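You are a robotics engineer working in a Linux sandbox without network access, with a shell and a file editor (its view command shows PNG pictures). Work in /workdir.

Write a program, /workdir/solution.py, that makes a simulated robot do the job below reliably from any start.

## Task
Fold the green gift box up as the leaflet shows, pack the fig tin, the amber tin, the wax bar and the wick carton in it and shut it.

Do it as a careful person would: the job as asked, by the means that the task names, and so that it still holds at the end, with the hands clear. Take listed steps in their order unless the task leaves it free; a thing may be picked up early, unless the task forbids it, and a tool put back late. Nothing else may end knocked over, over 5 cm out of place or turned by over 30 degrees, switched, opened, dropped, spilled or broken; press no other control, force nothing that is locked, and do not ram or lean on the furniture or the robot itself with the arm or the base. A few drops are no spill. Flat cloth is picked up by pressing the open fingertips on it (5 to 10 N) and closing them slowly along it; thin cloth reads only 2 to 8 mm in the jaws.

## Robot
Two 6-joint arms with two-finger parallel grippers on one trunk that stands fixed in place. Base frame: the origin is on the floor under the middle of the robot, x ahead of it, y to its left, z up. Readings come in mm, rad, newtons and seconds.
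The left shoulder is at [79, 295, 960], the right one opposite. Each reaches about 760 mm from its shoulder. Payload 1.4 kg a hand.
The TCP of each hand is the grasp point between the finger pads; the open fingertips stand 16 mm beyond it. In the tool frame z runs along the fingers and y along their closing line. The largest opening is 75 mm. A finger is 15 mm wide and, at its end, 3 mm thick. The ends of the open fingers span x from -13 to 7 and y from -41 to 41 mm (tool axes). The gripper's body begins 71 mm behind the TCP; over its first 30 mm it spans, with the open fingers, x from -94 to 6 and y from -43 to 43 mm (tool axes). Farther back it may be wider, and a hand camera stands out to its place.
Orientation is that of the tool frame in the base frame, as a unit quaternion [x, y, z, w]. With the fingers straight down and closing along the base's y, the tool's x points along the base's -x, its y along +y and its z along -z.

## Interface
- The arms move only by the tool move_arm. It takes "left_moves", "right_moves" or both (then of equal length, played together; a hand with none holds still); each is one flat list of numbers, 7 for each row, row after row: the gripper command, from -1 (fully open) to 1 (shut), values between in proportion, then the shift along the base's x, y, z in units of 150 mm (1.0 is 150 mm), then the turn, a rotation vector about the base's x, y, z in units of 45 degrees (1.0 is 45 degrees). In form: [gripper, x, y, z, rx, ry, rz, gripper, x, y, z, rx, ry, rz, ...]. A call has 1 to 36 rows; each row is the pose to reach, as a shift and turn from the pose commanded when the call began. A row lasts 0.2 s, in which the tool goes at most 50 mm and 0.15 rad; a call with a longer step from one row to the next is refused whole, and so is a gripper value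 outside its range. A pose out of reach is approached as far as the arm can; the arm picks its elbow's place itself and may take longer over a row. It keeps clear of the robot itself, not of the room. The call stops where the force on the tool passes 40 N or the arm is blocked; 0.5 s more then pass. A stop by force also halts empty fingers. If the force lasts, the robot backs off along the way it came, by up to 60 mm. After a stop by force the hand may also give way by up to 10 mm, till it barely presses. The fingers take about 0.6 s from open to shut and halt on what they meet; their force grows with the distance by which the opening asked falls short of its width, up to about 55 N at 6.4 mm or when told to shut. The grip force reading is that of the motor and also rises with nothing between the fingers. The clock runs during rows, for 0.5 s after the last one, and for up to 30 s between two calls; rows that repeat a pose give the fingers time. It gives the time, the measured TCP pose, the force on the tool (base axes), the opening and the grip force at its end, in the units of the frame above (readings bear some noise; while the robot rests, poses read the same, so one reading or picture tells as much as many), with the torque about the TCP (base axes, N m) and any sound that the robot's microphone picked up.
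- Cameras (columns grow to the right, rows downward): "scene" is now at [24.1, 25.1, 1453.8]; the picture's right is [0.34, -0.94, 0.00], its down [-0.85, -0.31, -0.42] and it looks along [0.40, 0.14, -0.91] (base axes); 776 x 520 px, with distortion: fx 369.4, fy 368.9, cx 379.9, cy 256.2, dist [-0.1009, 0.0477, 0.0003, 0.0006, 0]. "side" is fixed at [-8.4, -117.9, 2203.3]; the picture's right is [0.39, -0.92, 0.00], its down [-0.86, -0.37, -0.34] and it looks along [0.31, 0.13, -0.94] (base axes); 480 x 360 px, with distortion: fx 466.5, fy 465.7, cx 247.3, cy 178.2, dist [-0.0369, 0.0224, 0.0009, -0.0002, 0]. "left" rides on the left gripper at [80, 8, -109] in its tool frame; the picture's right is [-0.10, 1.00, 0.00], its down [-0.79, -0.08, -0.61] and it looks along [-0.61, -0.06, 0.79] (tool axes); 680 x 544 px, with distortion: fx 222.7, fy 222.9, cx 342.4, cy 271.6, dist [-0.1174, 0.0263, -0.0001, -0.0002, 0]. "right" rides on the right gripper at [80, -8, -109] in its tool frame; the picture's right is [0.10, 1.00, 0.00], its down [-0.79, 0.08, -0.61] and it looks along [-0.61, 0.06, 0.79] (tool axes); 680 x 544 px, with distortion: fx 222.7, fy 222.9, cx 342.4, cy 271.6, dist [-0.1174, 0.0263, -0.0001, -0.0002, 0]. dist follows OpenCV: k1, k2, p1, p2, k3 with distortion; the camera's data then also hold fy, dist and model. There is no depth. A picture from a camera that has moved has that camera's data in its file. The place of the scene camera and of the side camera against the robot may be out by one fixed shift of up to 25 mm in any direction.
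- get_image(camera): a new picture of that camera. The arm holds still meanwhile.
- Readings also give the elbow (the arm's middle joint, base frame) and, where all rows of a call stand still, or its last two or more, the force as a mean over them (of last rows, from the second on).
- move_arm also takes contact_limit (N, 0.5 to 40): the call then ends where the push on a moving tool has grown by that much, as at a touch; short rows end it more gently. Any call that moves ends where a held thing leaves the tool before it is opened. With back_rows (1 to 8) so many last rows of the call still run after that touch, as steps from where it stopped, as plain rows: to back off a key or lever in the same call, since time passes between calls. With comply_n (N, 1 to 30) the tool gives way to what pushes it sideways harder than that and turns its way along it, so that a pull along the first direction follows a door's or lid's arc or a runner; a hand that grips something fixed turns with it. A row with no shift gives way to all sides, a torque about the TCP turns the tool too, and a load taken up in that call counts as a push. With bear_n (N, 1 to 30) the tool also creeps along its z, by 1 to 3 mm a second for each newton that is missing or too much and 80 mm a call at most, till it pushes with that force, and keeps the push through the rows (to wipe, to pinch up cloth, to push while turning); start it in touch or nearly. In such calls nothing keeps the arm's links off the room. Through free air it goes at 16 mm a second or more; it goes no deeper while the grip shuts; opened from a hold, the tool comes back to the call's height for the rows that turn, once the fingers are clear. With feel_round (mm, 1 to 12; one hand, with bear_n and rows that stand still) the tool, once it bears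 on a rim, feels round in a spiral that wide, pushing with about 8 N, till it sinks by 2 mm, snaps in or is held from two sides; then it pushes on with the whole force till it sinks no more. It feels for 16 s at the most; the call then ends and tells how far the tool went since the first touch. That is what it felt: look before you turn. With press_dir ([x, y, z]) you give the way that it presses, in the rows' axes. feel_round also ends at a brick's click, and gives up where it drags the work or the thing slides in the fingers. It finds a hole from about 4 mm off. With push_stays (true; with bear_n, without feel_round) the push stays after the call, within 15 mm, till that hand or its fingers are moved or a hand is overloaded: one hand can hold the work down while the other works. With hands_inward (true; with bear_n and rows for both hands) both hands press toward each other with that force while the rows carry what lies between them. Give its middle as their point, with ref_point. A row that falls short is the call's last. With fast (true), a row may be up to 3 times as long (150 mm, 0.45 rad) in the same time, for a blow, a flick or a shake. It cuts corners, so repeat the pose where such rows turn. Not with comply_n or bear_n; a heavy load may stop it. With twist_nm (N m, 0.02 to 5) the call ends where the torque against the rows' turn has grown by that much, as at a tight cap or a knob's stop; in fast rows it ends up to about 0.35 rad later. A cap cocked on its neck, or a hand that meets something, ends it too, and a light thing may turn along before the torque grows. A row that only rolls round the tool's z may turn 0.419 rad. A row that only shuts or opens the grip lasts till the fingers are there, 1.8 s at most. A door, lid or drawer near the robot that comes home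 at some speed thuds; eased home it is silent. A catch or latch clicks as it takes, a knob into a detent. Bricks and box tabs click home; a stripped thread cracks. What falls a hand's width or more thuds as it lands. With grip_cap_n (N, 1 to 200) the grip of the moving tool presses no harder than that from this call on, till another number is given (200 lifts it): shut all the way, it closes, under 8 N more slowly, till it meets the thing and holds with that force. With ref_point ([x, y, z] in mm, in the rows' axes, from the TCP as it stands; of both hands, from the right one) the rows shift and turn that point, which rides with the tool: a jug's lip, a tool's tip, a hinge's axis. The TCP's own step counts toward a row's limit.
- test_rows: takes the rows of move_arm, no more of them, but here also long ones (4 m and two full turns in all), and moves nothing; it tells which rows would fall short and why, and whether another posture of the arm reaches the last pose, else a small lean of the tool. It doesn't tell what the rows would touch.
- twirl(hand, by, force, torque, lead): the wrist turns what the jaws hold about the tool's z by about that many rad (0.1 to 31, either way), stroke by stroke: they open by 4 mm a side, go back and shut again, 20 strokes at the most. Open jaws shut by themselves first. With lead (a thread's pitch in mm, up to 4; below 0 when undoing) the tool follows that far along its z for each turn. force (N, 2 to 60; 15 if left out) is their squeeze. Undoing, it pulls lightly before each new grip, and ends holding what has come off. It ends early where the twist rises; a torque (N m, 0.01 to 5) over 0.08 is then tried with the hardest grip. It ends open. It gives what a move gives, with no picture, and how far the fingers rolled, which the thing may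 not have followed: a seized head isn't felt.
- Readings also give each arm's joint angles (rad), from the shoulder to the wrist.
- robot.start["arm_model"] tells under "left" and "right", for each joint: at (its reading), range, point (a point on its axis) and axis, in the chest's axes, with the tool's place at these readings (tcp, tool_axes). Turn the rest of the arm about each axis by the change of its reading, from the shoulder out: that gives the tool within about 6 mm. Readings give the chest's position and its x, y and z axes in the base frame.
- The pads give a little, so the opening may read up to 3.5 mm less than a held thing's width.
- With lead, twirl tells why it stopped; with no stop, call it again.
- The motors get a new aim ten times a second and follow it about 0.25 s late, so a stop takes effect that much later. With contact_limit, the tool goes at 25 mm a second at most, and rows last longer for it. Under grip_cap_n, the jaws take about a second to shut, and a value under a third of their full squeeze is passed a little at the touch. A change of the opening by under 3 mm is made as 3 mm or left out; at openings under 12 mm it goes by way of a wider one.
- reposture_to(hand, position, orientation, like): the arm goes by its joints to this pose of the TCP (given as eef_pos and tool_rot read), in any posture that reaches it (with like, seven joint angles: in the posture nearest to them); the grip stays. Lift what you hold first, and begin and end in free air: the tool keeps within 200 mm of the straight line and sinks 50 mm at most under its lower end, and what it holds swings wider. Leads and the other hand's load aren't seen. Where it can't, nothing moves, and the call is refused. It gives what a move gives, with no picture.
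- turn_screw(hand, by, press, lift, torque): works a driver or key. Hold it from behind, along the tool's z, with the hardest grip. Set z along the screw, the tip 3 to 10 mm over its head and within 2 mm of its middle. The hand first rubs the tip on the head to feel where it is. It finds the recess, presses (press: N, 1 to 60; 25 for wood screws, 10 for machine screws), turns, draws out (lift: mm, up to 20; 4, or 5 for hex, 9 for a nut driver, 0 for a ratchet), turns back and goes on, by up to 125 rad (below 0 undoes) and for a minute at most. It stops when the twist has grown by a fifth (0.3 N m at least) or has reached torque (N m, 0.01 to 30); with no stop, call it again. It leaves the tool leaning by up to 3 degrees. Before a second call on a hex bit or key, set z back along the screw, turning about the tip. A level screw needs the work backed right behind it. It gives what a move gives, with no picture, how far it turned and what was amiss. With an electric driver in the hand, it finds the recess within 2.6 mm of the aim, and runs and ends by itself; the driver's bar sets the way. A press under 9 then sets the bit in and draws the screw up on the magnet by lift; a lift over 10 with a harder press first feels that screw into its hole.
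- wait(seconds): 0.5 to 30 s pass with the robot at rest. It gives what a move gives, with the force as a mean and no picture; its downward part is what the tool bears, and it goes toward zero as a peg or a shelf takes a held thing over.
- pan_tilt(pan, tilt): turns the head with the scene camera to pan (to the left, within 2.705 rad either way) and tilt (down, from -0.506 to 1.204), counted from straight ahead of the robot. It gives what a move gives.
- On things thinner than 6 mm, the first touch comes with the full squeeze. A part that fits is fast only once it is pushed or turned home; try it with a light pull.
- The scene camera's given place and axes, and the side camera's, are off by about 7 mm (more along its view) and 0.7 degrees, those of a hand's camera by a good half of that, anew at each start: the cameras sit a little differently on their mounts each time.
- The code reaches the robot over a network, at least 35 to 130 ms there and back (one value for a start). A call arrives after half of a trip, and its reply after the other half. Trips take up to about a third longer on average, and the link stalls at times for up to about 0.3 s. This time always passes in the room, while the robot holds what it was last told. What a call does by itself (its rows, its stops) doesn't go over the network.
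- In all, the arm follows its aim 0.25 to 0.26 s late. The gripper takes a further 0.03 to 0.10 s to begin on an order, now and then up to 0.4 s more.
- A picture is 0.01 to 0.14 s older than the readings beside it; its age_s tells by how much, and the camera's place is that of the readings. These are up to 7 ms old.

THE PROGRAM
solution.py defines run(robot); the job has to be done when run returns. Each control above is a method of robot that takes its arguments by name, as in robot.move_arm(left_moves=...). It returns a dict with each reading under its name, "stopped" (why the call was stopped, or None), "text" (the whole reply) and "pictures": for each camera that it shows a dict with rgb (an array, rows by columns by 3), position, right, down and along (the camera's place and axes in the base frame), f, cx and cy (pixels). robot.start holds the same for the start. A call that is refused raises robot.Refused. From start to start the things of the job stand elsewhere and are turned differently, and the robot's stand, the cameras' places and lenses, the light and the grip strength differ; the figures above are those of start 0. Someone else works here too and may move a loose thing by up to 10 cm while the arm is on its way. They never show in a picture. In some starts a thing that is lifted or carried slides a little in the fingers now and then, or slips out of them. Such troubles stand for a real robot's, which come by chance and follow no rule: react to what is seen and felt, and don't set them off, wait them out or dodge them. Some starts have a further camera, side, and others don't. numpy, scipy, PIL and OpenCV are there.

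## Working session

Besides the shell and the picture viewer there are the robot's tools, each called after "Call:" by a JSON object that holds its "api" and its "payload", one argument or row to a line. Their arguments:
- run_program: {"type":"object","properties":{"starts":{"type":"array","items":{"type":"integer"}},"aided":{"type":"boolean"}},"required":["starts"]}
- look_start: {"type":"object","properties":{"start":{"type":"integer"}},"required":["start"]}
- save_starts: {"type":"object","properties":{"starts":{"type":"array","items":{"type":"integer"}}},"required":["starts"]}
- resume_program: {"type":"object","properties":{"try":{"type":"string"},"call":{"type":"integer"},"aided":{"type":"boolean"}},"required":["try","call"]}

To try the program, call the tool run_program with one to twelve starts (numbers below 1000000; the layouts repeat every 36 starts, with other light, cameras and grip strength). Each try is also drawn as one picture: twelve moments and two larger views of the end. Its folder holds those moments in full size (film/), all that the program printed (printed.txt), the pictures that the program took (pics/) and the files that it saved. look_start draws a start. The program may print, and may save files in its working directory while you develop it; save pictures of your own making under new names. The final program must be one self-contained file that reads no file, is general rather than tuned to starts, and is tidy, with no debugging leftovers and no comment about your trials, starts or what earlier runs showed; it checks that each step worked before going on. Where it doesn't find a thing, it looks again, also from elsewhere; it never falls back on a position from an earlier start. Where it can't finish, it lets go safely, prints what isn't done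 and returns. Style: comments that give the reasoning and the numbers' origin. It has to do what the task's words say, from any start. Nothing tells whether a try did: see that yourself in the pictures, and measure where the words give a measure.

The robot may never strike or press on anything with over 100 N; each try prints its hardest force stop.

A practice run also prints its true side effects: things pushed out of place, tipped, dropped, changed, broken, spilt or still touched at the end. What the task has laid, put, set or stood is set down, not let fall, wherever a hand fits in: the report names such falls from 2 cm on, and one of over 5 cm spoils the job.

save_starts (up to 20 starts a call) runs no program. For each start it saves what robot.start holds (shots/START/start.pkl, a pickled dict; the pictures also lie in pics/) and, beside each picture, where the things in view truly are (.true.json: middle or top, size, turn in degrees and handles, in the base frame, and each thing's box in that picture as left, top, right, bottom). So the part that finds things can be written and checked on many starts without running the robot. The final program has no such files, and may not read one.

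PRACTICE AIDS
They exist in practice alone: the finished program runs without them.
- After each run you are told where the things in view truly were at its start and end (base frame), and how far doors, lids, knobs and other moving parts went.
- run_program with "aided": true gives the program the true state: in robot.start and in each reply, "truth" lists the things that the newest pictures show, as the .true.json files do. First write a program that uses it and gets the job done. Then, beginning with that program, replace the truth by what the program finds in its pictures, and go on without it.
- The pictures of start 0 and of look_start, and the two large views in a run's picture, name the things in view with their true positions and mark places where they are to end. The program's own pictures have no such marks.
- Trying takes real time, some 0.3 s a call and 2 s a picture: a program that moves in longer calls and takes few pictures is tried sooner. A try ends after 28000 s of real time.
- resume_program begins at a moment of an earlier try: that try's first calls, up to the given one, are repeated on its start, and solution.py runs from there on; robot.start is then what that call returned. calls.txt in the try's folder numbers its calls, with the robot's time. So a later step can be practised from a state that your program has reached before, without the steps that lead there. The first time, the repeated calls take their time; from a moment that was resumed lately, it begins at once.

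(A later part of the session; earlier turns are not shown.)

```bash
cd /workdir; cat new/c_rig.py; cat new/dev.py
```

```text
# ---------------------------------------------------------------- the robot

# Measured on the arms: how far each joint trails its command (rad), and its stiffness (N m/rad).
FRICTION = np.array([0.005, 0.012, 0.008, 0.007, 0.006, 0.007])
STIFFNESS = np.array([80, 80, 80, 20, 20, 10.0])

# One Kalman filter holds all that the readings do not tell: each arm's fixed joint errors, a
# smaller part of them that only holds near the posture of the last look, the scene camera's error
# (mm, rad) and the box's pose (mm, rad).
FIXED = {"left": slice(0, 6), "right": slice(6, 12)}
LOCAL = {"left": slice(12, 18), "right": slice(18, 24)}
SCENE, BOX = slice(24, 30), slice(30, 36)
FIXED_SD = np.radians([1, 1, 1, 2.5, 2.5, 2.5])
LOCAL_SD = np.radians([0.15, 0.15, 0.2, 0.3, 0.3, 0.3])
SCENE_SD = np.repeat([15, np.radians(1)], 3)
VIEW_SD = np.repeat([0.4, np.radians(0.15)], 3)


def between(a, b, f):
    """The pose that lies the fraction f of the way from a to b, with whatever numbers follow it."""
    return (a[0] + f * (b[0] - a[0]), turned(f * turn_of(b[1] @ a[1].T)) @ a[1],
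            *(u + f * (v - u) for u, v in zip(a[2:], b[2:])))


class Blocked(Exception):
    """A move that ended early, or a look that does not show what it should: the step has to begin anew."""


class Rig:
    """Moves the hands to true poses, given in the box's frame, and keeps track of the box."""

    def __init__(self, robot):
        self.robot = robot
        self.x = np.zeros(36)
        self.P = np.diag(np.r_[FIXED_SD, FIXED_SD, LOCAL_SD, LOCAL_SD, SCENE_SD, np.zeros(6)] ** 2)
        self.folds, self.play = dict.fromkeys(FOLDS, 0.0), {}
        self.parked, self.clamped, self.goods, self.heard = set(), False, {}, ""
        self.table = self.leaflet = self.stand = self.load = None
        self.read(robot.start)
        self.looked_at = dict(self.q)
        self.sent, self.aim, self.slack, self.mount = {}, {}, {}, {}
        for hand in HANDS:
            self.settle(hand, 75)

    def read(self, reply):
        self.reply = reply
        self.heard += str(reply.get("heard", ""))
        self.q = {hand: np.delete(np.array(reply[hand + "_joint angles"]), 2) for hand in HANDS}

    def reading(self, hand):
        return np.array(self.reply[hand + "_eef_pos"]), Rotation.from_quat(self.reply[hand + "_tool_rot"]).as_matrix()

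    def opening(self, hand):
        return self.reply[hand + "_grip_width"]

    def force(self, hand):
        return np.array(self.reply.get(hand + "_mean force", self.reply[hand + "_ft_force"])) @ self.box()[0]

    def settle(self, hand, width):
        """Takes the hand's measured pose as the commanded one, as the robot does after a stop."""
        self.sent[hand] = self.reading(hand)
        self.aim[hand] = (*self.pose(hand), width, np.zeros(6))
        self.slack[hand] = np.zeros(6)

    # ---- what is known

    def nearness(self, hand, q):
        return np.exp(-np.sum((q - self.looked_at[hand]) ** 2) / 1.5)

    def error(self, hand, q, x):
        return x[FIXED[hand]] + self.nearness(hand, q) * x[LOCAL[hand]]

    def pose(self, hand, x=None):
        """The true pose of a TCP in the base frame."""
        return forward(hand, self.q[hand] + self.error(hand, self.q[hand], self.x if x is None else x))

    def box(self, x=None):
        b = (self.x if x is None else x)[BOX]
        return turned([b[3], b[4], 0]) @ turned(b[5] * Z), b[:3] + TABLE * Z

    def where(self, hand, point=TIP):
        """A point of the tool in the box's frame."""
        (p, R), (B, origin) = self.pose(hand), self.box()
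        return (p + R @ point - origin) @ B

    def attitude(self, hand):
        return self.box()[0].T @ self.aim[hand][1] @ DOWN

    def placed(self):
        """The box's x, y and yaw."""
        return np.array([*self.x[BOX][:2], np.degrees(self.x[BOX][5])])

    def place(self, pose):
        self.x[BOX][[0, 1, 5]] = *pose[:2], np.radians(pose[2])

    def at_stand(self, shift, turn):
        off = self.placed() - self.stand
        return np.hypot(*off[:2]) < shift and abs(off[2]) < turn

    def rims(self):
        """Points some 12 mm apart on all rims of the card, in the base frame."""
        B, origin = self.box()
        return rim_points(frames(self.folds), RIM_POINT[::3], RIM_PANEL[::3]) @ B.T + origin

    def ceiling(self):
        """A height over the table at which fingertips pass over all of the card."""
        return max(75, self.rims()[:, 2].max() - TABLE + 25)

    def unsure(self, shift, turn):
        """Allows for the box having slid by about so many mm and degrees."""
        self.P[BOX, BOX] += np.diag([shift, shift, 0, 0, 0, np.radians(turn)]) ** 2

    def camera(self, name, view, x=None):
        """The true axes and place of a camera in the base frame."""
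        x = self.x if x is None else x
        if name == "scene":
            return turned(x[SCENE][3:]) @ view.given[0], view.given[1] + x[SCENE][:3]
        (p, R), (Rm, tm) = self.pose(name, x), self.mount[name]
        return R @ Rm, p + R @ tm

    def picture(self, name):
        view = View(self.robot.get_image(camera=name)["pictures"][name])
        view.given = view.R, view.t
        return view

    def over_table(self, name, view=None):
        """A view with its true pose, counted so that the table top is at its nominal height."""
        view = view or self.picture(name)
        view.R, t = self.camera(name, view)
        view.t = t - self.x[BOX][2] * Z
        return view

    def look(self, name, loose=None, guesses=({},), view=None):
        """Measures the box in a picture, with the folds that have play or are given as loose (by their
        standard deviation). Each guess is a set of angles to start from. Returns the fit."""
        view, loose = view or self.picture(name), {**self.play, **(loose or {})}
        errors = {hand: self.error(hand, self.q[hand], self.x) for hand in HANDS}
        if name in HANDS:
            keep, part = self.nearness(name, self.q[name]), LOCAL[name]
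            self.x[part] *= keep
            self.P[part] *= keep
            self.P[:, part] *= keep
            self.P[part, part] += np.diag((1 - keep ** 2) * LOCAL_SD ** 2)
            self.looked_at[name] = self.q[name]

        def relative(x):
            (R, t), (B, origin) = self.camera(name, view, x), self.box(x)
            return B.T @ R, (t - origin) @ B

        def change(x):
            R, t = relative(x)
            return np.r_[t - t0, turn_of(R @ R0.T)]

        view.R, view.t = R0, t0 = relative(self.x)
        H = np.stack([change(self.x + 1e-4 * e) / 1e-4 for e in np.eye(len(self.x))], 1)
        for seeds in ((0,), range(2 + 16 // len(guesses))):
            doubt = H @ self.P @ H.T + np.diag(VIEW_SD ** 2)
            fit = best_fit(fit_blank(view, doubt, {**self.folds, **guess}, loose, seed) for guess in guesses for seed in seeds)
            self.last = view, fit
            if fit is None or len(fit.fits) < 40:
                return None
            # Right fits find over 70 % of the rims that are in the open, wrong ones under 60 %.
            if fit.fits.mean() > 0.63:
                break
            self.unsure(10, 4)
            loose = {fold: max(sd, 6) for fold, sd in loose.items()}
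        else:
            raise Blocked("the box is not as expected")
        correction, left_over, folds = fit[:3]
        gain = self.P @ H.T @ np.linalg.inv(doubt)
        x0 = self.x
        for _ in range(3):
            self.x = self.x + gain @ (correction - change(self.x) + H @ (self.x - x0)) - (self.x - x0)
        self.P = self.P - gain @ (doubt - left_over) @ gain.T
        self.P = (self.P + self.P.T) / 2
        self.folds = folds
        for hand, (p, R, *rest) in self.aim.items():
            q = inverse(hand, p, R) + self.error(hand, self.q[hand], self.x) - errors[hand]
            self.aim[hand] = (*forward(hand, q), *rest)
        return fit

    # ---- moving

    def at(self, place, attitude, width=None, point=TIP, push=(0, 0, 0)):
        """A waypoint: a point of the tool at a place in the box's frame, pushing there with a force."""
        B, origin = self.box()
        R, force = B @ attitude @ DOWN, B @ push
        return origin + B @ place - R @ point, R, width, np.r_[force, np.cross(R @ point, force) / 1000]

    def sample(self, ways, step, turn):
        """Cuts the hands' ways into rows that keep in time with each other."""
        rows, last = {hand: [] for hand in ways}, {hand: self.aim[hand] for hand in ways}
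        for k in range(max(map(len, ways.values()))):
            legs, n = {}, 1
            for hand, way in ways.items():
                a, (p, R, width, wrench) = last[hand], way[min(k, len(way) - 1)]
                last[hand] = b = p, R, a[2] if width is None else width, wrench
                r, qa, qb = turn_of(R @ a[1].T), inverse(hand, *a[:2]), inverse(hand, p, R)
                # A wide roll goes the way round that the wrist can take, which may be the longer one.
                roll = 0 if qa is None or qb is None else abs(qb[5] - qa[5])
                legs[hand] = a, b, (qa, qb) if roll > 1.5 else None
                n = max(n, np.linalg.norm(p - a[0]) / step,
                        max(np.linalg.norm(r), roll * (roll > 1.5)) / turn + np.linalg.norm((wrench - a[3])[:3]) / 8)
            for hand, (a, b, q) in legs.items():
                for f in np.linspace(0, 1, int(np.ceil(n - 1e-6)) + 1)[1:]:
                    p, R, *rest = between(a, b, f)
                    rows[hand].append((p, forward(hand, q[0] + f * (q[1] - q[0]))[1] if q else R, *rest))
        return rows

    def commands(self, hand, rows):
        """The poses to command so that the soft arm gets to the rows' poses and pushes as asked."""
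        def joints(p, R, _, wrench):
            q = inverse(hand, p, R)
            if q is None:
                raise Blocked(f"the {hand} arm is too short")
            _, _, points, axes = chain(hand, q)
            return q + (np.cross(axes, (p - points) / 1000) @ wrench[:3] + axes @ wrench[3:]) / STIFFNESS

        before, out = joints(*self.aim[hand]), []
        for row in rows:
            q = joints(*row)
            self.slack[hand] = np.clip(self.slack[hand] + 3 * (q - before), -FRICTION, FRICTION)
            before = q
            out.append((*forward(hand, q - self.error(hand, q, self.x) + self.slack[hand]), 1 - row[2] / 37.5))
        return out

    def move(self, ways, step=35, turn=0.12, rest=1, carrying=False, **options):
        """Leads each hand through its waypoints, by at most step mm and turn rad a row."""
        self.parked -= set(ways)
        aims = {hand: r + r[-1:] * rest for hand, r in self.sample(ways, step, turn).items()}
        commands = {hand: self.commands(hand, r) for hand, r in aims.items()}
        done, count = 0, len(next(iter(aims.values())))
        while done < count:
            rows, last = [], {hand: (*self.sent[hand], commands[hand][done][2]) for hand in aims}
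            for k in range(done, count):
                now = {hand: c[k] for hand, c in commands.items()}
                # The robot takes 50 mm and 0.15 rad a row at the most, and 36 rows a call.
                n = 1 + int(max(max(np.linalg.norm(now[hand][0] - last[hand][0]) / 49,
                                    np.linalg.norm(turn_of(now[hand][1] @ last[hand][1].T)) / 0.147) for hand in aims))
                if len(rows) + n > 36:
                    break
                rows += [(k, {hand: between(last[hand], now[hand], (i + 1) / n) for hand in aims}) for i in range(n)]
                last = now
            self.read(self.robot.move_arm(**options, **{hand + "_moves": [
                float(v) for p, R, grip in (row[hand] for _, row in rows)
                for v in (np.clip(grip, -1, 1), *(p - self.sent[hand][0]) / 150, *turn_of(R @ self.sent[hand][1].T) / (np.pi / 4))]
                for hand in aims}))
            options.pop("grip_cap_n", None)
            stop = self.reply["stopped"] or next((f"the {hand} arm falls short" for hand in aims
                                                  if f"{hand} hand out of reach" in self.reply["text"]), "")
            row = re.search(r"in row (\d+)", stop)
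            k = rows[min(int(row[1]), len(rows)) - 1 if row else -1][0]
            for hand in aims:
                self.aim[hand], self.sent[hand] = aims[hand][k], last[hand][:2]
            if not stop:
                done = k + 1
            elif carrying or "left the tool" not in stop:
                for hand in HANDS:
                    self.settle(hand, self.aim[hand][2])
                raise Blocked(stop)
            else:
                # Card that gives way between the fingers is also reported as a thing that has left them.
                # Any stop takes the push off both hands, so the other one gets its command anew.
                for hand in HANDS:
                    aims.setdefault(hand, [self.aim[hand]] * count)
                    commands.setdefault(hand, [(*self.sent[hand], 1 - self.aim[hand][2] / 37.5)] * count)
                    self.sent[hand] = self.reading(hand)
                done = max(k, done + 1) if done < count - 1 else done

    def drive(self, hand, way, most, **options):
        """Leads a hand through waypoints against a load. Their push is only a first guess: after each
        one it is scaled by what makes up for the soft arm's lag, to so many N at the most. Returns the last lag."""
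        scale = lag = 1
        for p, R, width, wrench in way:
            force = np.linalg.norm(wrench[:3])
            scale = min(scale, most / force)
            self.move({hand: [(p, R, width, scale * wrench)]}, **options)
            (at, axes), along = self.pose(hand), wrench[:3] / force
            lag = (p + R @ TIP - at - axes @ TIP) @ along
            _, _, points, axes = chain(hand, self.q[hand])
            give = ((np.cross(axes, at - points) @ along) ** 2 / STIFFNESS).sum() / 1000
            scale = max(0, scale + 0.8 * lag / give / force)
        return lag

    def jump(self, hand, waypoint):
        """Goes through free air by the joints; this also makes the commanded pose exactly known."""
        q = inverse(hand, *waypoint[:2])
        p, R = forward(hand, q - self.error(hand, q, self.x))
        self.read(self.robot.reposture_to(hand=hand, position=p.tolist(), orientation=Rotation.from_matrix(R).as_quat().tolist()))
        self.settle(hand, self.aim[hand][2])
        self.sent[hand], self.aim[hand] = (p, R), (*waypoint[:2], *self.aim[hand][2:])
        self.parked.discard(hand)

    def park(self, hand):
        """Takes a hand up and aside, leaning away from the box so that the scene camera sees all of it."""
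        if hand not in self.parked:
            rest = np.array([360, SIDE[hand] * 230, TABLE + self.ceiling() + 55]), rx(-20 * SIDE[hand]) @ DOWN
            self.move({hand: [*Hand(self, hand).rise(), (*rest, None, np.zeros(6))]})
            self.parked.add(hand)

    def stand_back(self):
        """Takes both arms out of the scene camera's view of the table."""
        for hand in HANDS:
            if self.pose(hand)[0][2] < 940:
                self.park(hand)
            self.jump(hand, (np.array([260, SIDE[hand] * 370, 1000]), DOWN))
            self.parked.add(hand)


import pickle, glob
LOG=open('log.txt','w')
def log(*a): print(*a,file=LOG,flush=True)
np.set_printoptions(linewidth=200,formatter={'float':lambda x:'%.0f'%x})
def f1(v,n=1): return '['+' '.join('%.*f'%(n,x) for x in v)+']'
def short(n): return ''.join(w[0] for w in n.split())
LONG={short(n):n for n in FOLDS}; LONG.update(lf='flap',llw='left wing',rlw='right wing')
def draw(view,folds,sc=1):
    im=cv2.resize(np.clip(view.rgb*min(2.2,150/np.percentile(view.rgb,75)),0,255).astype(np.uint8),None,fx=sc,fy=sc,interpolation=cv2.INTER_CUBIC)
    for n,(Rn,tn) in frames(folds).items():
        poly=PANELS[n][3]; pts=np.vstack([np.linspace(a,b,8) for a,b in zip(poly,np.roll(poly,-1,0))])
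        uv=np.clip((view.project(np.c_[pts,0*pts[:,0]]@Rn.T+tn)+.5)*sc-.5,-5000,5000)
        cv2.polylines(im,[(uv*16).astype(np.int32)],True,(255,0,255),1,cv2.LINE_AA,4)
    return im
class Tap:
    def __init__(s,robot): s.r=robot; s.start=robot.start; s.Refused=robot.Refused; s.truth={}; s.n=0; s.fresh=set(); s.take(robot.start)
    def take(s,r):
        t=r.get('truth') or []
        t=t.get('things',[]) if isinstance(t,dict) else t
        if t: s.fresh={x['name'][15:].replace('lid ','') for x in t}
        for x in t: s.truth[x['name']]=x
    def __getattr__(s,k):
        def f(**kw):
            r=getattr(s.r,k)(**kw); s.n+=1; s.take(r)
            for l in r.get('text','').split('\n'):
                if re.search('click|sound|heard|thud|crack',l): log('    SOUND',s.n,l[:150])
            if r.get('stopped'): log('    STOP',s.n,r['stopped'][11:70])
            return r
        return f
class DevRig(Rig):
    quiet=False; cheat=False
    def restore(s,run,name):
        d=pickle.load(open(sorted(glob.glob(f'/workdir/runs/{run}*/state_{name}.pkl'))[0],'rb')); tr=s.robot.truth
        s.robot.n=d.pop('_n'); s.robot.truth=d.pop('_truth'); s.robot.truth.update(tr); s.__dict__.update(d)
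    def save(s,name):
        d={k:v for k,v in s.__dict__.items() if k not in ('robot','reply','last','q')}; d['_n']=s.robot.n; d['_truth']=s.robot.truth
        pickle.dump(d,open(f'state_{name}.pkl','wb')); log('SAVED',name,'at call',s.robot.n)
    def tfolds(s):
        return {n[15:].replace('lid ','') :t['now'] for n,t in s.robot.truth.items() if n.startswith('green') and 'now' in t}
    def angles(s):
        now={short(n):a for n,a in s.tfolds().items()}; old=s.__dict__.setdefault('told',{}); b=s.robot.truth.get('green gift box')
        out=['%s=%.0f'%(n,a) for n,a in sorted(now.items()) if abs(a-old.get(n,0))>1.4]; old.update({n:a for n,a in now.items() if abs(a-old.get(n,0))>1.4})
        if b:
            c=np.r_[b['centre'],wrap(b['yaw']+90),b['tilt']]
            if np.abs(c-old.get('box',0)).max()>1.1: out.append('BOX'+str(c)); old['box']=c
        return ' '.join(out)
    def tbox(s):
        b=s.robot.truth.get('green gift box')
        if not b: return ''
        B,o=s.box(); return 'box %s %.0f off %s %.1f%s'%(o[:2],np.degrees(s.x[35]),o+.75*Z-b['centre'],wrap(np.degrees(s.x[35])-b['yaw']-90),' tilt %s'%b['tilt'] if b['tilt'] else '')
    def look(s,name,loose=None,guesses=({},),view=None):
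        p0=s.where(name) if name in HANDS else 0; before=dict(s.folds); fit='RAISED'
        try:
            fit=Rig.look(s,name,loose,guesses,view); return fit
        finally:
            v,f=s.last; tf=s.tfolds()
            pickle.dump((name,s.pic,v.R,v.t,before,s.folds,tf,f and (f.correction,f.folds),s.robot.truth.get('green gift box')),open('look_%03d.pkl'%s.robot.n,'wb'))
            bad=[n for n in FOLDS if n in tf and n in s.robot.fresh and abs(s.folds[n]-tf[n])>5]
            log('   look',s.robot.n,name[0],'NONE' if fit is None else fit if fit=='RAISED' else '','%d/%d'%(f.fits.sum(),len(f.fits)) if f else '',s.where(name)-p0 if name in HANDS else '',s.tbox(),
                ' '.join('%s=%.0f(%.0f)'%(short(n),s.folds[n],tf.get(n,np.nan)) for n in {*(loose or ()),*bad}),'OFF' if bad else '')
    def picture(s,name):
        v=Rig.picture(s,name); s.pic=s.robot.n; return v
    def move(s,ways,note='',pt=TIP,**kw):
        B,o=s.box(); rows=s.sample(ways,kw.get('step',30),kw.get('turn',.11))
        for h in rows:
            m=min(leeway(h,*r[:2]) for r in rows[h])
            if m<0.04: log('LIMIT',h,round(m,2))
        try: Rig.move(s,ways,**kw)
        finally:
            r=s.reply
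            extra=[l[:170].replace('hand out of reach, approached as far as the arm can','SHORT') for l in r['text'].split('\n') if not l.startswith(('t:','left_','right_','chest','head','left joints','right joints'))]
            for h in rows:
                p,R=rows[h][-1][:2]
                if extra or note or not s.quiet: log(' .',s.robot.n,note,h[0],(p+R@pt-o)@B,'is',s.where(h,pt),'F',s.force(h),'w%.1f g%.0f'%(s.opening(h),r[h+'_grip_force']),extra or '',s.angles())
def start(robot,state=None):
    r=DevRig(Tap(robot))
    if state: r.restore(*state)
    return r

import time,traceback
_attempt,_sight=attempt,sight
def attempt(rig,what,step,check,tries=4):
    def st(c):
        log('TRY',what,c,'call',rig.robot.n)
        try: step(c)
        except Blocked as e: log('BLOCKED',e); raise
    def ch():
        ok=check(); log('  =>',what,ok,'|',' '.join('%s=%.0f'%(short(n),a) for n,a in rig.tfolds().items() if abs(a)>3)); return ok
    _attempt(rig,what,st,ch,tries)
def sight(rig,name,view,least=0.8):
    pose,q=locate_good(view,name,lambda place: inside_table(rig,place)>0); t=rig.robot.truth.get(name); b=rig.robot.truth.get('green gift box')
    ok=_sight(rig,name,view,least)
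    log('   sight',rig.robot.n,name,'%.2f'%q,pose if pose is not None else '',*(('off',pose[:2]-t['centre'][:2]-(rig.box()[1]-b['centre'])[:2],'z',t['centre'][2],'tilt',t['tilt']) if t and pose is not None else ()))
    return ok
def devrun(robot,state=None,last=None,quiet=False):
    r=start(robot,state); r.quiet=quiet; names=[f.__name__[6:] for f in STAGES]; t0=time.time()
    try:
        for f in STAGES[names.index(state[1])+1 if state else 0:names.index(last)+1 if last else None]:
            f(r); r.save(f.__name__[6:])
            if f is stage_survey: log('PLAN',r.table,r.leaflet,r.first,*('%s%.1f'%(r.stands[n],r.margins[n]) for n in r.margins))
        let_go(r); log('END OK')
    except Exception as e:
        log('END',type(e).__name__,e); log(traceback.format_exc()[-900:] if not isinstance(e,Unfinished) else '')
    r.picture('scene'); b=r.robot.truth.get('green gift box')
    if b: log('FINAL',' '.join('%s=%.0f'%(short(n),a) for n,a in r.tfolds().items()),*[(np.array(t['centre'])-b['centre'])@rz(b['yaw']+90) for t in map(r.robot.truth.get,GOODS) if t],'calls',r.robot.n,'%.0fs'%(time.time()-t0))
```

```bash
cd /workdir; cat new/b_wfind.py; sed -n 1,140p new/a_geo.py
```

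```text
# ---------------------------------------------------------------- finding things

# The table is searched in a plan view of these cells (base frame).
CELL = 4
PLAN = np.stack(np.meshgrid(np.arange(0, 1000.0, CELL), np.arange(-640, 800.0, CELL), TABLE, indexing="ij"), -1)[:, :, 0]
TABLE_SIZE = np.array([584, 944])

# The leaflet is an A3 sheet that leans back. Its frame: origin at the right end of its foot, y along
# the foot. The lower six of its green drawings, measured on it: middle, width and height.
SHEET_SIZE, SHEET = (420, 297), np.array([Y, ry(30) @ Z])
DRAWINGS = [(np.array([s, t]) + np.array([(-1, -1), (1, -1), (1, 1), (-1, 1)]) * (w / 2, h / 2)) @ SHEET for s, t, w, h in (
    (108, 43, 85, 66), (306, 45, 85, 56), (58, 136, 66, 42), (160, 136, 52, 50), (258, 125, 46, 46), (352, 131, 56, 42))]


def brick(length, width, height):
    return np.array(list(product((-0.5, 0.5), repeat=3))) * (length, width, height)


def drum(width, height):
    return np.array([width / 2 * heading(a) + z * Z for a in range(0, 360, 15) for z in (-height / 2, height / 2)])


# name: corners round its middle, hue (degrees from red toward yellow), how far that may be out, chroma
GOODS = {
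    "fig tin": (drum(49, 19), -23, 26, 0.3),
    "amber tin": (drum(49, 19), 54, 12, 0.8),
    "wax bar": (brick(70, 36, 18), 76, 24, 0.17),
    "wick carton": (brick(88, 30, 18), 26, 15, 0.7),
}


def plan_view(view, image):
    """A one-channel image of a view, laid on the table; nan where the table is out of sight."""
    px = view.project(PLAN).astype(np.float32)
    # The top of the arms' plate reaches to x = 170 at z = 855.
    over_plate = view.t[0] + (PLAN[..., 0] - view.t[0]) * (view.t[2] - 855) / (view.t[2] - TABLE) < 182
    hidden = ~view.shows(PLAN) | over_plate & (view.t[0] < 170)
    return np.where(hidden, np.nan, cv2.remap(image, px[..., 0], px[..., 1], cv2.INTER_LINEAR))


def greenness(view):
    """In plan: 1 on green, -1 on what is light and not green, 0 where a dark hand may hide something."""
    r, g, _ = np.moveaxis(view.rgb, -1, 0)
    green = (g - r) / (g + r + 10) > 0.09
    return np.nan_to_num(plan_view(view, np.where(green, 1, -1.0 * (g > 0.45 * view.light)).astype(np.float32)))


def cast(view, polygons, pose, corner, size):
    """The cells, counted from a corner, that polygons at a pose (x, y, yaw) cover as seen from the view."""
    cells = np.zeros(size, np.float32)
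    for polygon in polygons:
        p = polygon @ rz(pose[2]).T + (*pose[:2], TABLE)
        p = view.t + (p - view.t) * ((TABLE - view.t[2]) / (p[:, 2:] - view.t[2]))
        cv2.fillPoly(cells, [np.round(16 * (p[:, 1::-1] - corner[::-1]) / CELL).astype(np.int32)], 1, shift=4)
    return cells


def locate(view, green, polygons, guess, yaws, half=110):
    """The pose (x, y, yaw) at which polygons best cover the green and have none round them, and the
    share of their area that is then seen to be green. The guess only sets the perspective."""
    padded, best = cv2.copyMakeBorder(green, *[half] * 4, cv2.BORDER_CONSTANT), (-np.inf,)
    for yaw in yaws:
        inside = cast(view, polygons, (*guess[:2], yaw), np.array(guess[:2]) - half * CELL, (2 * half + 1,) * 2)
        score = cv2.matchTemplate(padded, 2 * inside - cv2.dilate(inside, np.ones((7, 7))), cv2.TM_CCORR)
        i, j = np.unravel_index(score.argmax(), score.shape)
        if score[i, j] > best[0]:
            seen = padded[i:i + 2 * half + 1, j:j + 2 * half + 1][inside > 0] > 0.5
            best = score[i, j], np.array([*PLAN[i, j, :2], yaw]), seen.mean()
    return best[1:]


def card(folds):
    """All panels' outlines in the box's frame."""
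    return [np.c_[PANELS[name][3], 0 * PANELS[name][3][:, 0]] @ R.T + t for name, (R, t) in frames(folds).items()]


def locate_box(view, folds, guess):
    green, polygons = greenness(view), card(folds)
    pose, _ = locate(view, green, polygons, guess, range(0, 360, 6))
    return locate(view, green, polygons, pose, pose[2] + np.arange(-6, 7))


def locate_leaflet(view, box):
    green = greenness(view) * (1 - cv2.dilate(cast(view, card({}), box, PLAN[0, 0, :2], PLAN.shape[:2]), np.ones((5, 5))))
    pose = 600, 150
    for step in (8, 4, 2):
        pose, share = locate(view, green, DRAWINGS, pose, range(-24, 25, step), 130)
    return pose, share


def locate_table(view, inside):
    """The table's near right corner: where a rectangle of its size has the most contrast along its edges."""
    level = plan_view(view, np.log(view.rgb.mean(-1) + 5))
    m, n = TABLE_SIZE // CELL
    rise = [np.nan_to_num(np.roll(level, -1, axis) - np.roll(level, 1, axis)) for axis in (0, 1)]
    across, along = (cv2.GaussianBlur(cv2.boxFilter(np.clip(r, -0.15, 0.15), -1, size, anchor=(0, 0), normalize=False), (3, 3), 0)
                     for r, size in zip(rise, ((n, 1), (1, m))))
    score = across[:-m, :-n] - across[m:, :-n] + along[:-m, :-n] - 0.5 * along[:-m, n:]
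    corners = PLAN[:-m, :-n, :2]
    for point in inside:
        score[((corners > point) | (corners + TABLE_SIZE < point)).any(-1)] = -np.inf
    return corners[np.unravel_index(score.argmax(), score.shape)]


def patches(view, name):
    """Outlines (pixels) of the patches that have a thing's hue, cut at several strengths of colour."""
    _, hue, spread, chroma = GOODS[name]
    r, g, b = np.moveaxis(cv2.GaussianBlur(view.rgb, (0, 0), 0.7) / (view.rgb.mean(-1, keepdims=True) + 5), -1, 0)
    colour = (r - g + 1j * ((r + g) / 2 - b)) * np.exp(-1j * np.radians(hue))
    for share in (0.25, 0.4, 0.55, 0.7):
        mask = ((np.abs(np.angle(colour, True)) < spread) & (np.abs(colour) > share * chroma)).astype(np.uint8)
        mask = cv2.morphologyEx(cv2.morphologyEx(mask, cv2.MORPH_CLOSE, np.ones((3, 3))), cv2.MORPH_OPEN, np.ones((4, 4)))
        for outline in cv2.findContours(mask, cv2.RETR_EXTERNAL, cv2.CHAIN_APPROX_NONE)[0]:
            if len(outline) > 30:
                yield outline[:, 0].astype(np.float32)


def hull(view, corners):
    px = view.project(corners)
    return px[cv2.convexHull(px.astype(np.float32), returnPoints=False)[:, 0]]


def fit_solid(view, outline, corners, start, sd):
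    """Fits the outline of a convex solid, whose corners are a function of some numbers, to a patch.
    Returns the numbers, and how well the two cover each other (1 at best)."""
    points = outline[::1 + len(outline) // 80]

    def misses(x):
        a = hull(view, corners(start + sd * x[1:]))
        normal = (np.roll(a, -1, 0) - a)[:, ::-1] * (1, -1)
        normal /= np.linalg.norm(normal, axis=1, keepdims=True) + 1e-9
        miss = (points @ normal.T - (a * normal).sum(1)).max(1) + 0.5 + 0.3 * x[0]
        return np.r_[miss / (1 + miss ** 2 / 2) ** 0.3, x]

    found = start + sd * least_squares(misses, np.zeros(len(start) + 1), max_nfev=25).x[1:]
    masks = [cv2.fillPoly(np.zeros(view.rgb.shape[:2], np.uint8), [np.round(16 * p).astype(np.int32)], 1, shift=4)
             for p in (outline, hull(view, corners(found)))]
    return found, np.minimum(*masks).sum() / np.maximum(*masks).sum()


def locate_good(view, name, allowed, floor=TABLE):
    """A thing that lies flat, with its middle at an allowed place: its x, y, yaw and the goodness of the fit."""
    shape, best = GOODS[name][0], (None, 0)
    height = floor + shape[:, 2].max()

    def corners(x):
        return shape @ rz(x[2]).T + (*x[:2], height)

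    for outline in patches(view, name):
        rays = view.rays(outline)
        if rays[:, 2].max() < -0.15:
            ground = view.t[:2] + rays[:, :2] * ((height - view.t[2]) / rays[:, 2:])
            middle, (a, b), yaw = cv2.minAreaRect(ground.astype(np.float32))
            start = np.array([*middle, yaw + 90 * (a < b)])
            if allowed(start[:2]) and 0.5 < cv2.contourArea(outline) / cv2.contourArea(hull(view, corners(start)).astype(np.float32)) < 1.5:
                best = max(best, fit_solid(view, outline, corners, start, np.array([20, 20, 30])), key=lambda fit: fit[1])
    return best


import re
from collections import namedtuple
from contextlib import suppress
from copy import copy
from itertools import product

import cv2
import numpy as np
from scipy.optimize import least_squares
from scipy.spatial import cKDTree
from scipy.spatial.distance import cdist
from scipy.spatial.transform import Rotation

# Lengths are in mm, forces in N, the folds' and the tool's angles in degrees, joints in rad.
HANDS = ("left", "right")
OTHER = {"left": "right", "right": "left"}
SIDE = {"left": 1, "right": -1}
X, Y, Z = np.eye(3)
TABLE = 740.0                    # height of the table top
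DOWN = np.diag([-1.0, 1, -1])    # tool axes with the fingers straight down, closing along y
TIP = (1.5, 0, 16)               # middle of the fingers' ends in the tool frame


class Unfinished(Exception):
    """A step that cannot be got done."""


def turned(vector):
    """Matrix of a rotation vector (rad)."""
    return cv2.Rodrigues(np.array(vector, float))[0]


def turn_of(matrix):
    """Rotation vector (rad) of a matrix."""
    return Rotation.from_matrix(matrix).as_rotvec()


def rx(degrees):
    return turned(np.radians(degrees) * X)


def ry(degrees):
    return turned(np.radians(degrees) * Y)


def rz(degrees):
    return turned(np.radians(degrees) * Z)


def heading(degrees):
    return rz(degrees)[:, 0]


def wrap(degrees, period=360):
    return (degrees + period / 2) % period - period / 2


def lean(azimuth, tilt, yaw=0):
    """Attitude of a hand that is turned by yaw and whose fingers point tilt off plumb toward azimuth."""
    return turned(np.radians(tilt) * heading(azimuth - 90)) @ rz(yaw)


def ruler(degrees):
    """Cosine and sine of an angle."""
    return heading(degrees)[:2]


# ---------------------------------------------------------------- arms

# Link lengths and joint ranges are those of robot.start["arm_model"]; the left arm mirrors the right.
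SHOULDER = np.array([60, -300, 960.0])
WRIST_TO_TCP = np.array([44, 0, 166.3])
UPPER_ARM, FOREARM = 264.0, np.array([245, 0, 60.0])
TOOL_AT_ZERO = np.array([[0, 0, 1], [0, 1, 0], [-1, 0, 0.0]])
MIRROR = np.diag([1.0, -1, 1])
JOINT_LOW = np.array([-2.583, -1.536, 0.035, -1.536, 0.035, -2.059])
JOINT_HIGH = np.array([3.019, 2.059, 3.054, 1.536, 3.107, 2.059])


def chain(hand, q):
    """TCP, tool axes, a point on each joint's axis and these axes."""
    A = turned(q[0] * Z)
    pitch = q[1] + q[2] - np.pi / 2
    shoulder = SHOULDER + 20 * A[:, 0]
    elbow = shoulder + A @ turned(q[1] * Y)[:, 2] * UPPER_ARM
    wrist = elbow + A @ turned(pitch * Y) @ FOREARM
    B = A @ turned((pitch + q[3]) * Y)
    knuckle = wrist + 74 * B[:, 0]
    R = B @ turned((np.pi / 2 - q[4]) * Z) @ turned(q[5] * X) @ TOOL_AT_ZERO
    p = knuckle + R @ WRIST_TO_TCP
    points = np.array([SHOULDER, shoulder, elbow, wrist, knuckle, knuckle])
    axes = np.array([Z, A[:, 1], A[:, 1], A[:, 1], -B[:, 2], R[:, 2]])
    if hand == "left":
        return MIRROR @ p, MIRROR @ R @ MIRROR, points @ MIRROR, -axes @ MIRROR
    return p, R, points, axes


def forward(hand, q):
    return chain(hand, q)[:2]


def inverse(hand, p, R):
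    """Joint angles for a pose of the TCP, or None where the arm is too short."""
    if hand == "left":
        p, R = MIRROR @ p, MIRROR @ R @ MIRROR
    w = p - R @ WRIST_TO_TCP - SHOULDER
    q1 = np.arctan2(w[1], w[0])
    A = turned(q1 * Z)
    z = A.T @ R[:, 2]
    q5 = np.pi / 2 - np.arcsin(np.clip(z[1], -1, 1))
    pitch = np.arctan2(-z[2], z[0])
    pitch += 2 * np.pi * (pitch < -np.pi / 2)
    M = (A @ turned(pitch * Y) @ turned((np.pi / 2 - q5) * Z)).T @ R @ TOOL_AT_ZERO.T
    out, up = np.hypot(w[0], w[1]) - 20 - 74 * np.cos(pitch), w[2] + 74 * np.sin(pitch)
    span, fore = np.hypot(out, up), np.linalg.norm(FOREARM)
    c = (UPPER_ARM ** 2 + fore ** 2 - span ** 2) / (2 * UPPER_ARM * fore)
    if abs(c) > 1:
        return None
    q2 = np.arctan2(out, up) - np.arccos((UPPER_ARM ** 2 + span ** 2 - fore ** 2) / (2 * UPPER_ARM * span))
    q3 = np.pi - np.arccos(c) + np.arctan2(FOREARM[2], FOREARM[0])
    return np.array([q1, q2, q3, pitch - (q2 + q3 - np.pi / 2), q5, np.arctan2(M[2, 1], M[1, 1])])


# Corners of the gripper's racks and body, of its camera and of the wrist, in the tool frame.
HULL = np.array([(x, y, z) for xs, half, zs in (((-80, 6), 50, (-55, -71)), ((-94, 6), 43, (-71, -101)),
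                                                ((65, 95), 22, (-95, -125)), ((-74, -14), 30, (-166, -200)))
                 for x in np.linspace(*xs, 3) for y in (-half, 0, half) for z in zs], float)


def room(p, R):
    """How far (mm) the hand stays off the table and off what the robot keeps clear of by itself: the
    plate that the arms stand on (below z = 865, behind x = 165) and 75 mm round the shoulders."""
    x, y, z = (p + HULL @ R.T).T
    shoulders = np.maximum(np.hypot(x - SHOULDER[0], np.abs(y) + SHOULDER[1]) - 75, z - 1060)
    return min(np.maximum(x - 165, z - 865).min(), shoulders.min(), z.min() - TABLE)


def bones(hand, p, R):
    """Points along the forearm, the wrist and the gripper."""
    points = chain(hand, inverse(hand, p, R))[2]
```

```bash
cd /workdir; sed -n 140,249p new/a_geo.py; ls runs | tail -8; ls runs/099_start13 | grep -v look_ | head -30; cat tmp/m.py
```

```text
    points = chain(hand, inverse(hand, p, R))[2]
    joints = points[2], points[3], points[4], p + R @ (-44, 0, -80)
    return np.concatenate([np.linspace(a, b, n) for a, b, n in zip(joints, joints[1:], (10, 4, 4))])


def leeway(hand, p, R):
    """How far (rad) the nearest joint is from its end at a pose; below zero it is out of reach."""
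    q = inverse(hand, p, R)
    # The last bit of the elbow's way adds little reach, and counts half.
    return -9.0 if q is None else min((q - JOINT_LOW).min(), ((JOINT_HIGH - q) * (1, 1, 0.5, 1, 1, 1)).min())


# ---------------------------------------------------------------- the blank

# The box's frame: origin on the table under the middle of the floor, u toward the lid, v to the
# left, z up. The outlines are measured on the flat blank.
CARD = 1.5
HALF_U, HALF_V, WALL = 65.5, 86.2, 48.6


def panel(parent, pivot, axis, outline, flip=1):
    outline = np.array(outline, float)[::flip] * [1, flip]
    return parent, np.array([pivot[0], flip * pivot[1], 0.0]), np.array([flip * axis[0], axis[1], 0.0]), outline


def strip(u0, u1, half0, half1):
    return [(u0, -half0), (u1, -half1), (u1, half1), (u0, half0)]


# name: the panel that it hangs on, a point of the crease, the axis that folds it inward, outline
PANELS = {
    "floor": panel(None, (0, 0), (0, 0), strip(-HALF_U, HALF_U, HALF_V, HALF_V)),
    "front wall": panel("floor", (-HALF_U, 0), (0, 1), strip(-114.1, -HALF_U, HALF_V, HALF_V)),
    "wall top": panel("front wall", (-114.1, 0), (0, 1), strip(-120, -114.1, 84, 84)),
    "inner wall": panel("wall top", (-120, 0), (0, 1), [
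        (-165.8, -81.2), (-120, -84), (-120, 84), (-165.8, 81.2), (-165.8, 65), (-168, 63), (-168, 31),
        (-165.8, 29), (-165.8, -29), (-168, -31), (-168, -63), (-165.8, -65)]),
    "back wall": panel("floor", (HALF_U, 0), (0, -1), strip(HALF_U, 114, 84.5, 84.5)),
    "lid": panel("back wall", (114, 0), (0, -1), strip(114, 237.2, 82.1, 82.1)),
    "flap": panel("lid", (237.2, 0), (0, -1), strip(237.2, 277.3, 77, 65.5)),
}
for _hand, _flip in SIDE.items():
    PANELS[_hand + " side"] = panel("floor", (0, HALF_V), (1, 0), [
        (-62.7, HALF_V), (62.7, HALF_V), (62.7, 135.1), (-62.7, 135.1)], _flip)
    PANELS[_hand + " front ear"] = panel(_hand + " side", (-62.7, 0), (0, 1), [
        (-121, 90), (-62.7, 90), (-62.7, 133.5), (-103.5, 133.5), (-121, 124.2)], _flip)
    PANELS[_hand + " back ear"] = panel(_hand + " side", (62.7, 0), (0, -1), [
        (62.7, 90), (117, 90), (117, 124.2), (99.5, 133.4), (62.7, 133.4)], _flip)
    PANELS[_hand + " wing"] = panel("lid", (0, 82.1), (1, 0), [
        (120.5, 82.1), (231.4, 82.1), (215.3, 122.7), (167, 122.7), (150, 115.5), (137, 106.3), (125.5, 93)], _flip)
FOLDS = list(PANELS)[1:]


def frames(folds):
    """For each panel, the turn and shift that take its flat outline to its place in the box's frame."""
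    out = {"floor": (np.eye(3), CARD / 2 * Z)}
    for name in FOLDS:
        parent, pivot, axis, _ = PANELS[name]
        (R0, t0), R = out[parent], turned(np.radians(folds.get(name, 0)) * axis)
        out[name] = R0 @ R, R0 @ (pivot - R @ pivot) + t0
    return out


def hangs_on(name, fold):
    return name is not None and (name == fold or hangs_on(PANELS[name][0], fold))


def within(outline, points):
    a, b = outline, np.roll(outline, -1, 0)
    x, y = points[:, :1], points[:, 1:2]
    with np.errstate(all="ignore"):
        crossed = ((a[:, 1] > y) != (b[:, 1] > y)) & (x < (b - a)[:, 0] * (y - a[:, 1]) / (b - a)[:, 1] + a[:, 0])
    return crossed.sum(1) % 2 == 1


def sample_rims(step=4.0):
    """Points along all outlines: their panel, place, direction, and whether the card is cut there."""
    rows = []
    for name, (*_, outline) in PANELS.items():
        for a, b in zip(outline, np.roll(outline, -1, 0)):
            length = np.linalg.norm(b - a)
            n = int((length - 3) / step)
            rows += [(name, (*a + (b - a) * (1.5 + (i + 0.5) * (length - 3) / n) / length, 0), (*(b - a) / length, 0))
                     for i in range(n)]
    names, points, along = (np.array(column) for column in zip(*rows))
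    beyond = points + 0.2 * np.cross(along, Z)
    creased = np.zeros(len(names), bool)
    for name, (parent, *_, outline) in PANELS.items():
        joined = [n for n in PANELS if n == parent or PANELS[n][0] == name]
        creased |= np.isin(names, joined) & within(outline, beyond)
    return names, points, along, ~creased


RIM_PANEL, RIM_POINT, RIM_ALONG, RIM_CUT = sample_rims()


def sight_lines(placed, eye, points, own=None):
    """Whether the rays from the eye through the points meet card: before the point, and anywhere."""
    rays = points - eye
    before, anywhere = np.zeros((2, len(points)), bool)
    for name, (R, t) in placed.items():
        e, d = (eye - t) @ R, rays @ R
        with np.errstate(all="ignore"):
            s = -e[2] / d[:, 2]
        met = within(PANELS[name][3], e + d * s[:, None]) & (s > 0) & (own != name)
        anywhere |= met
        before |= met & ((1 - s) * np.linalg.norm(rays, axis=1) > 2)
    return before, anywhere


092_start13
093_start13
094_start13
095_start13
096_start13
097_start13
098_start13
099_start13
calls.txt
film
film.png
log.txt
pics
printed.txt
solution.py
state_back.pkl
state_bend.pkl
state_pack.pkl
state_wings.pkl
import sys,cv2,numpy as np,glob
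# usage: m.py run cols scale names...   (hand pictures are turned upright)
run=sorted(glob.glob(f'/workdir/runs/{sys.argv[1]}*'))[-1]; cols=int(sys.argv[2]); sc=float(sys.argv[3]); names=sys.argv[4:]
fs=sorted(glob.glob(run+'/pics/*.png'))
if names and names[0].startswith('last'): fs=fs[-int(names[0][4:]):]
elif names: fs=[f for n in names for f in fs if n in f.split('/')[-1]]
else: fs=[f for f in fs if '/000_' not in f]
ims=[]
for f in fs:
    im=cv2.imread(f)
    if 'left' in f or 'right' in f: im=im[::-1,::-1]
    elif 'scene' in f: im=im[:,48:728]
    im=np.clip(im*min(2.0,150/np.percentile(im,75)),0,255).astype(np.uint8)
    im=cv2.resize(im,(int(680*sc),int(544*sc)),interpolation=cv2.INTER_AREA if sc<1 else cv2.INTER_CUBIC)
    cv2.putText(im,f.split('/')[-1][:-4],(4,18),0,0.6,(0,255,255),2); ims.append(im)
while len(ims)%cols: ims.append(ims[0]*0)
cv2.imwrite('/workdir/tmp/a.png',np.vstack([np.hstack(ims[i:i+cols]) for i in range(0,len(ims),cols)]))
```

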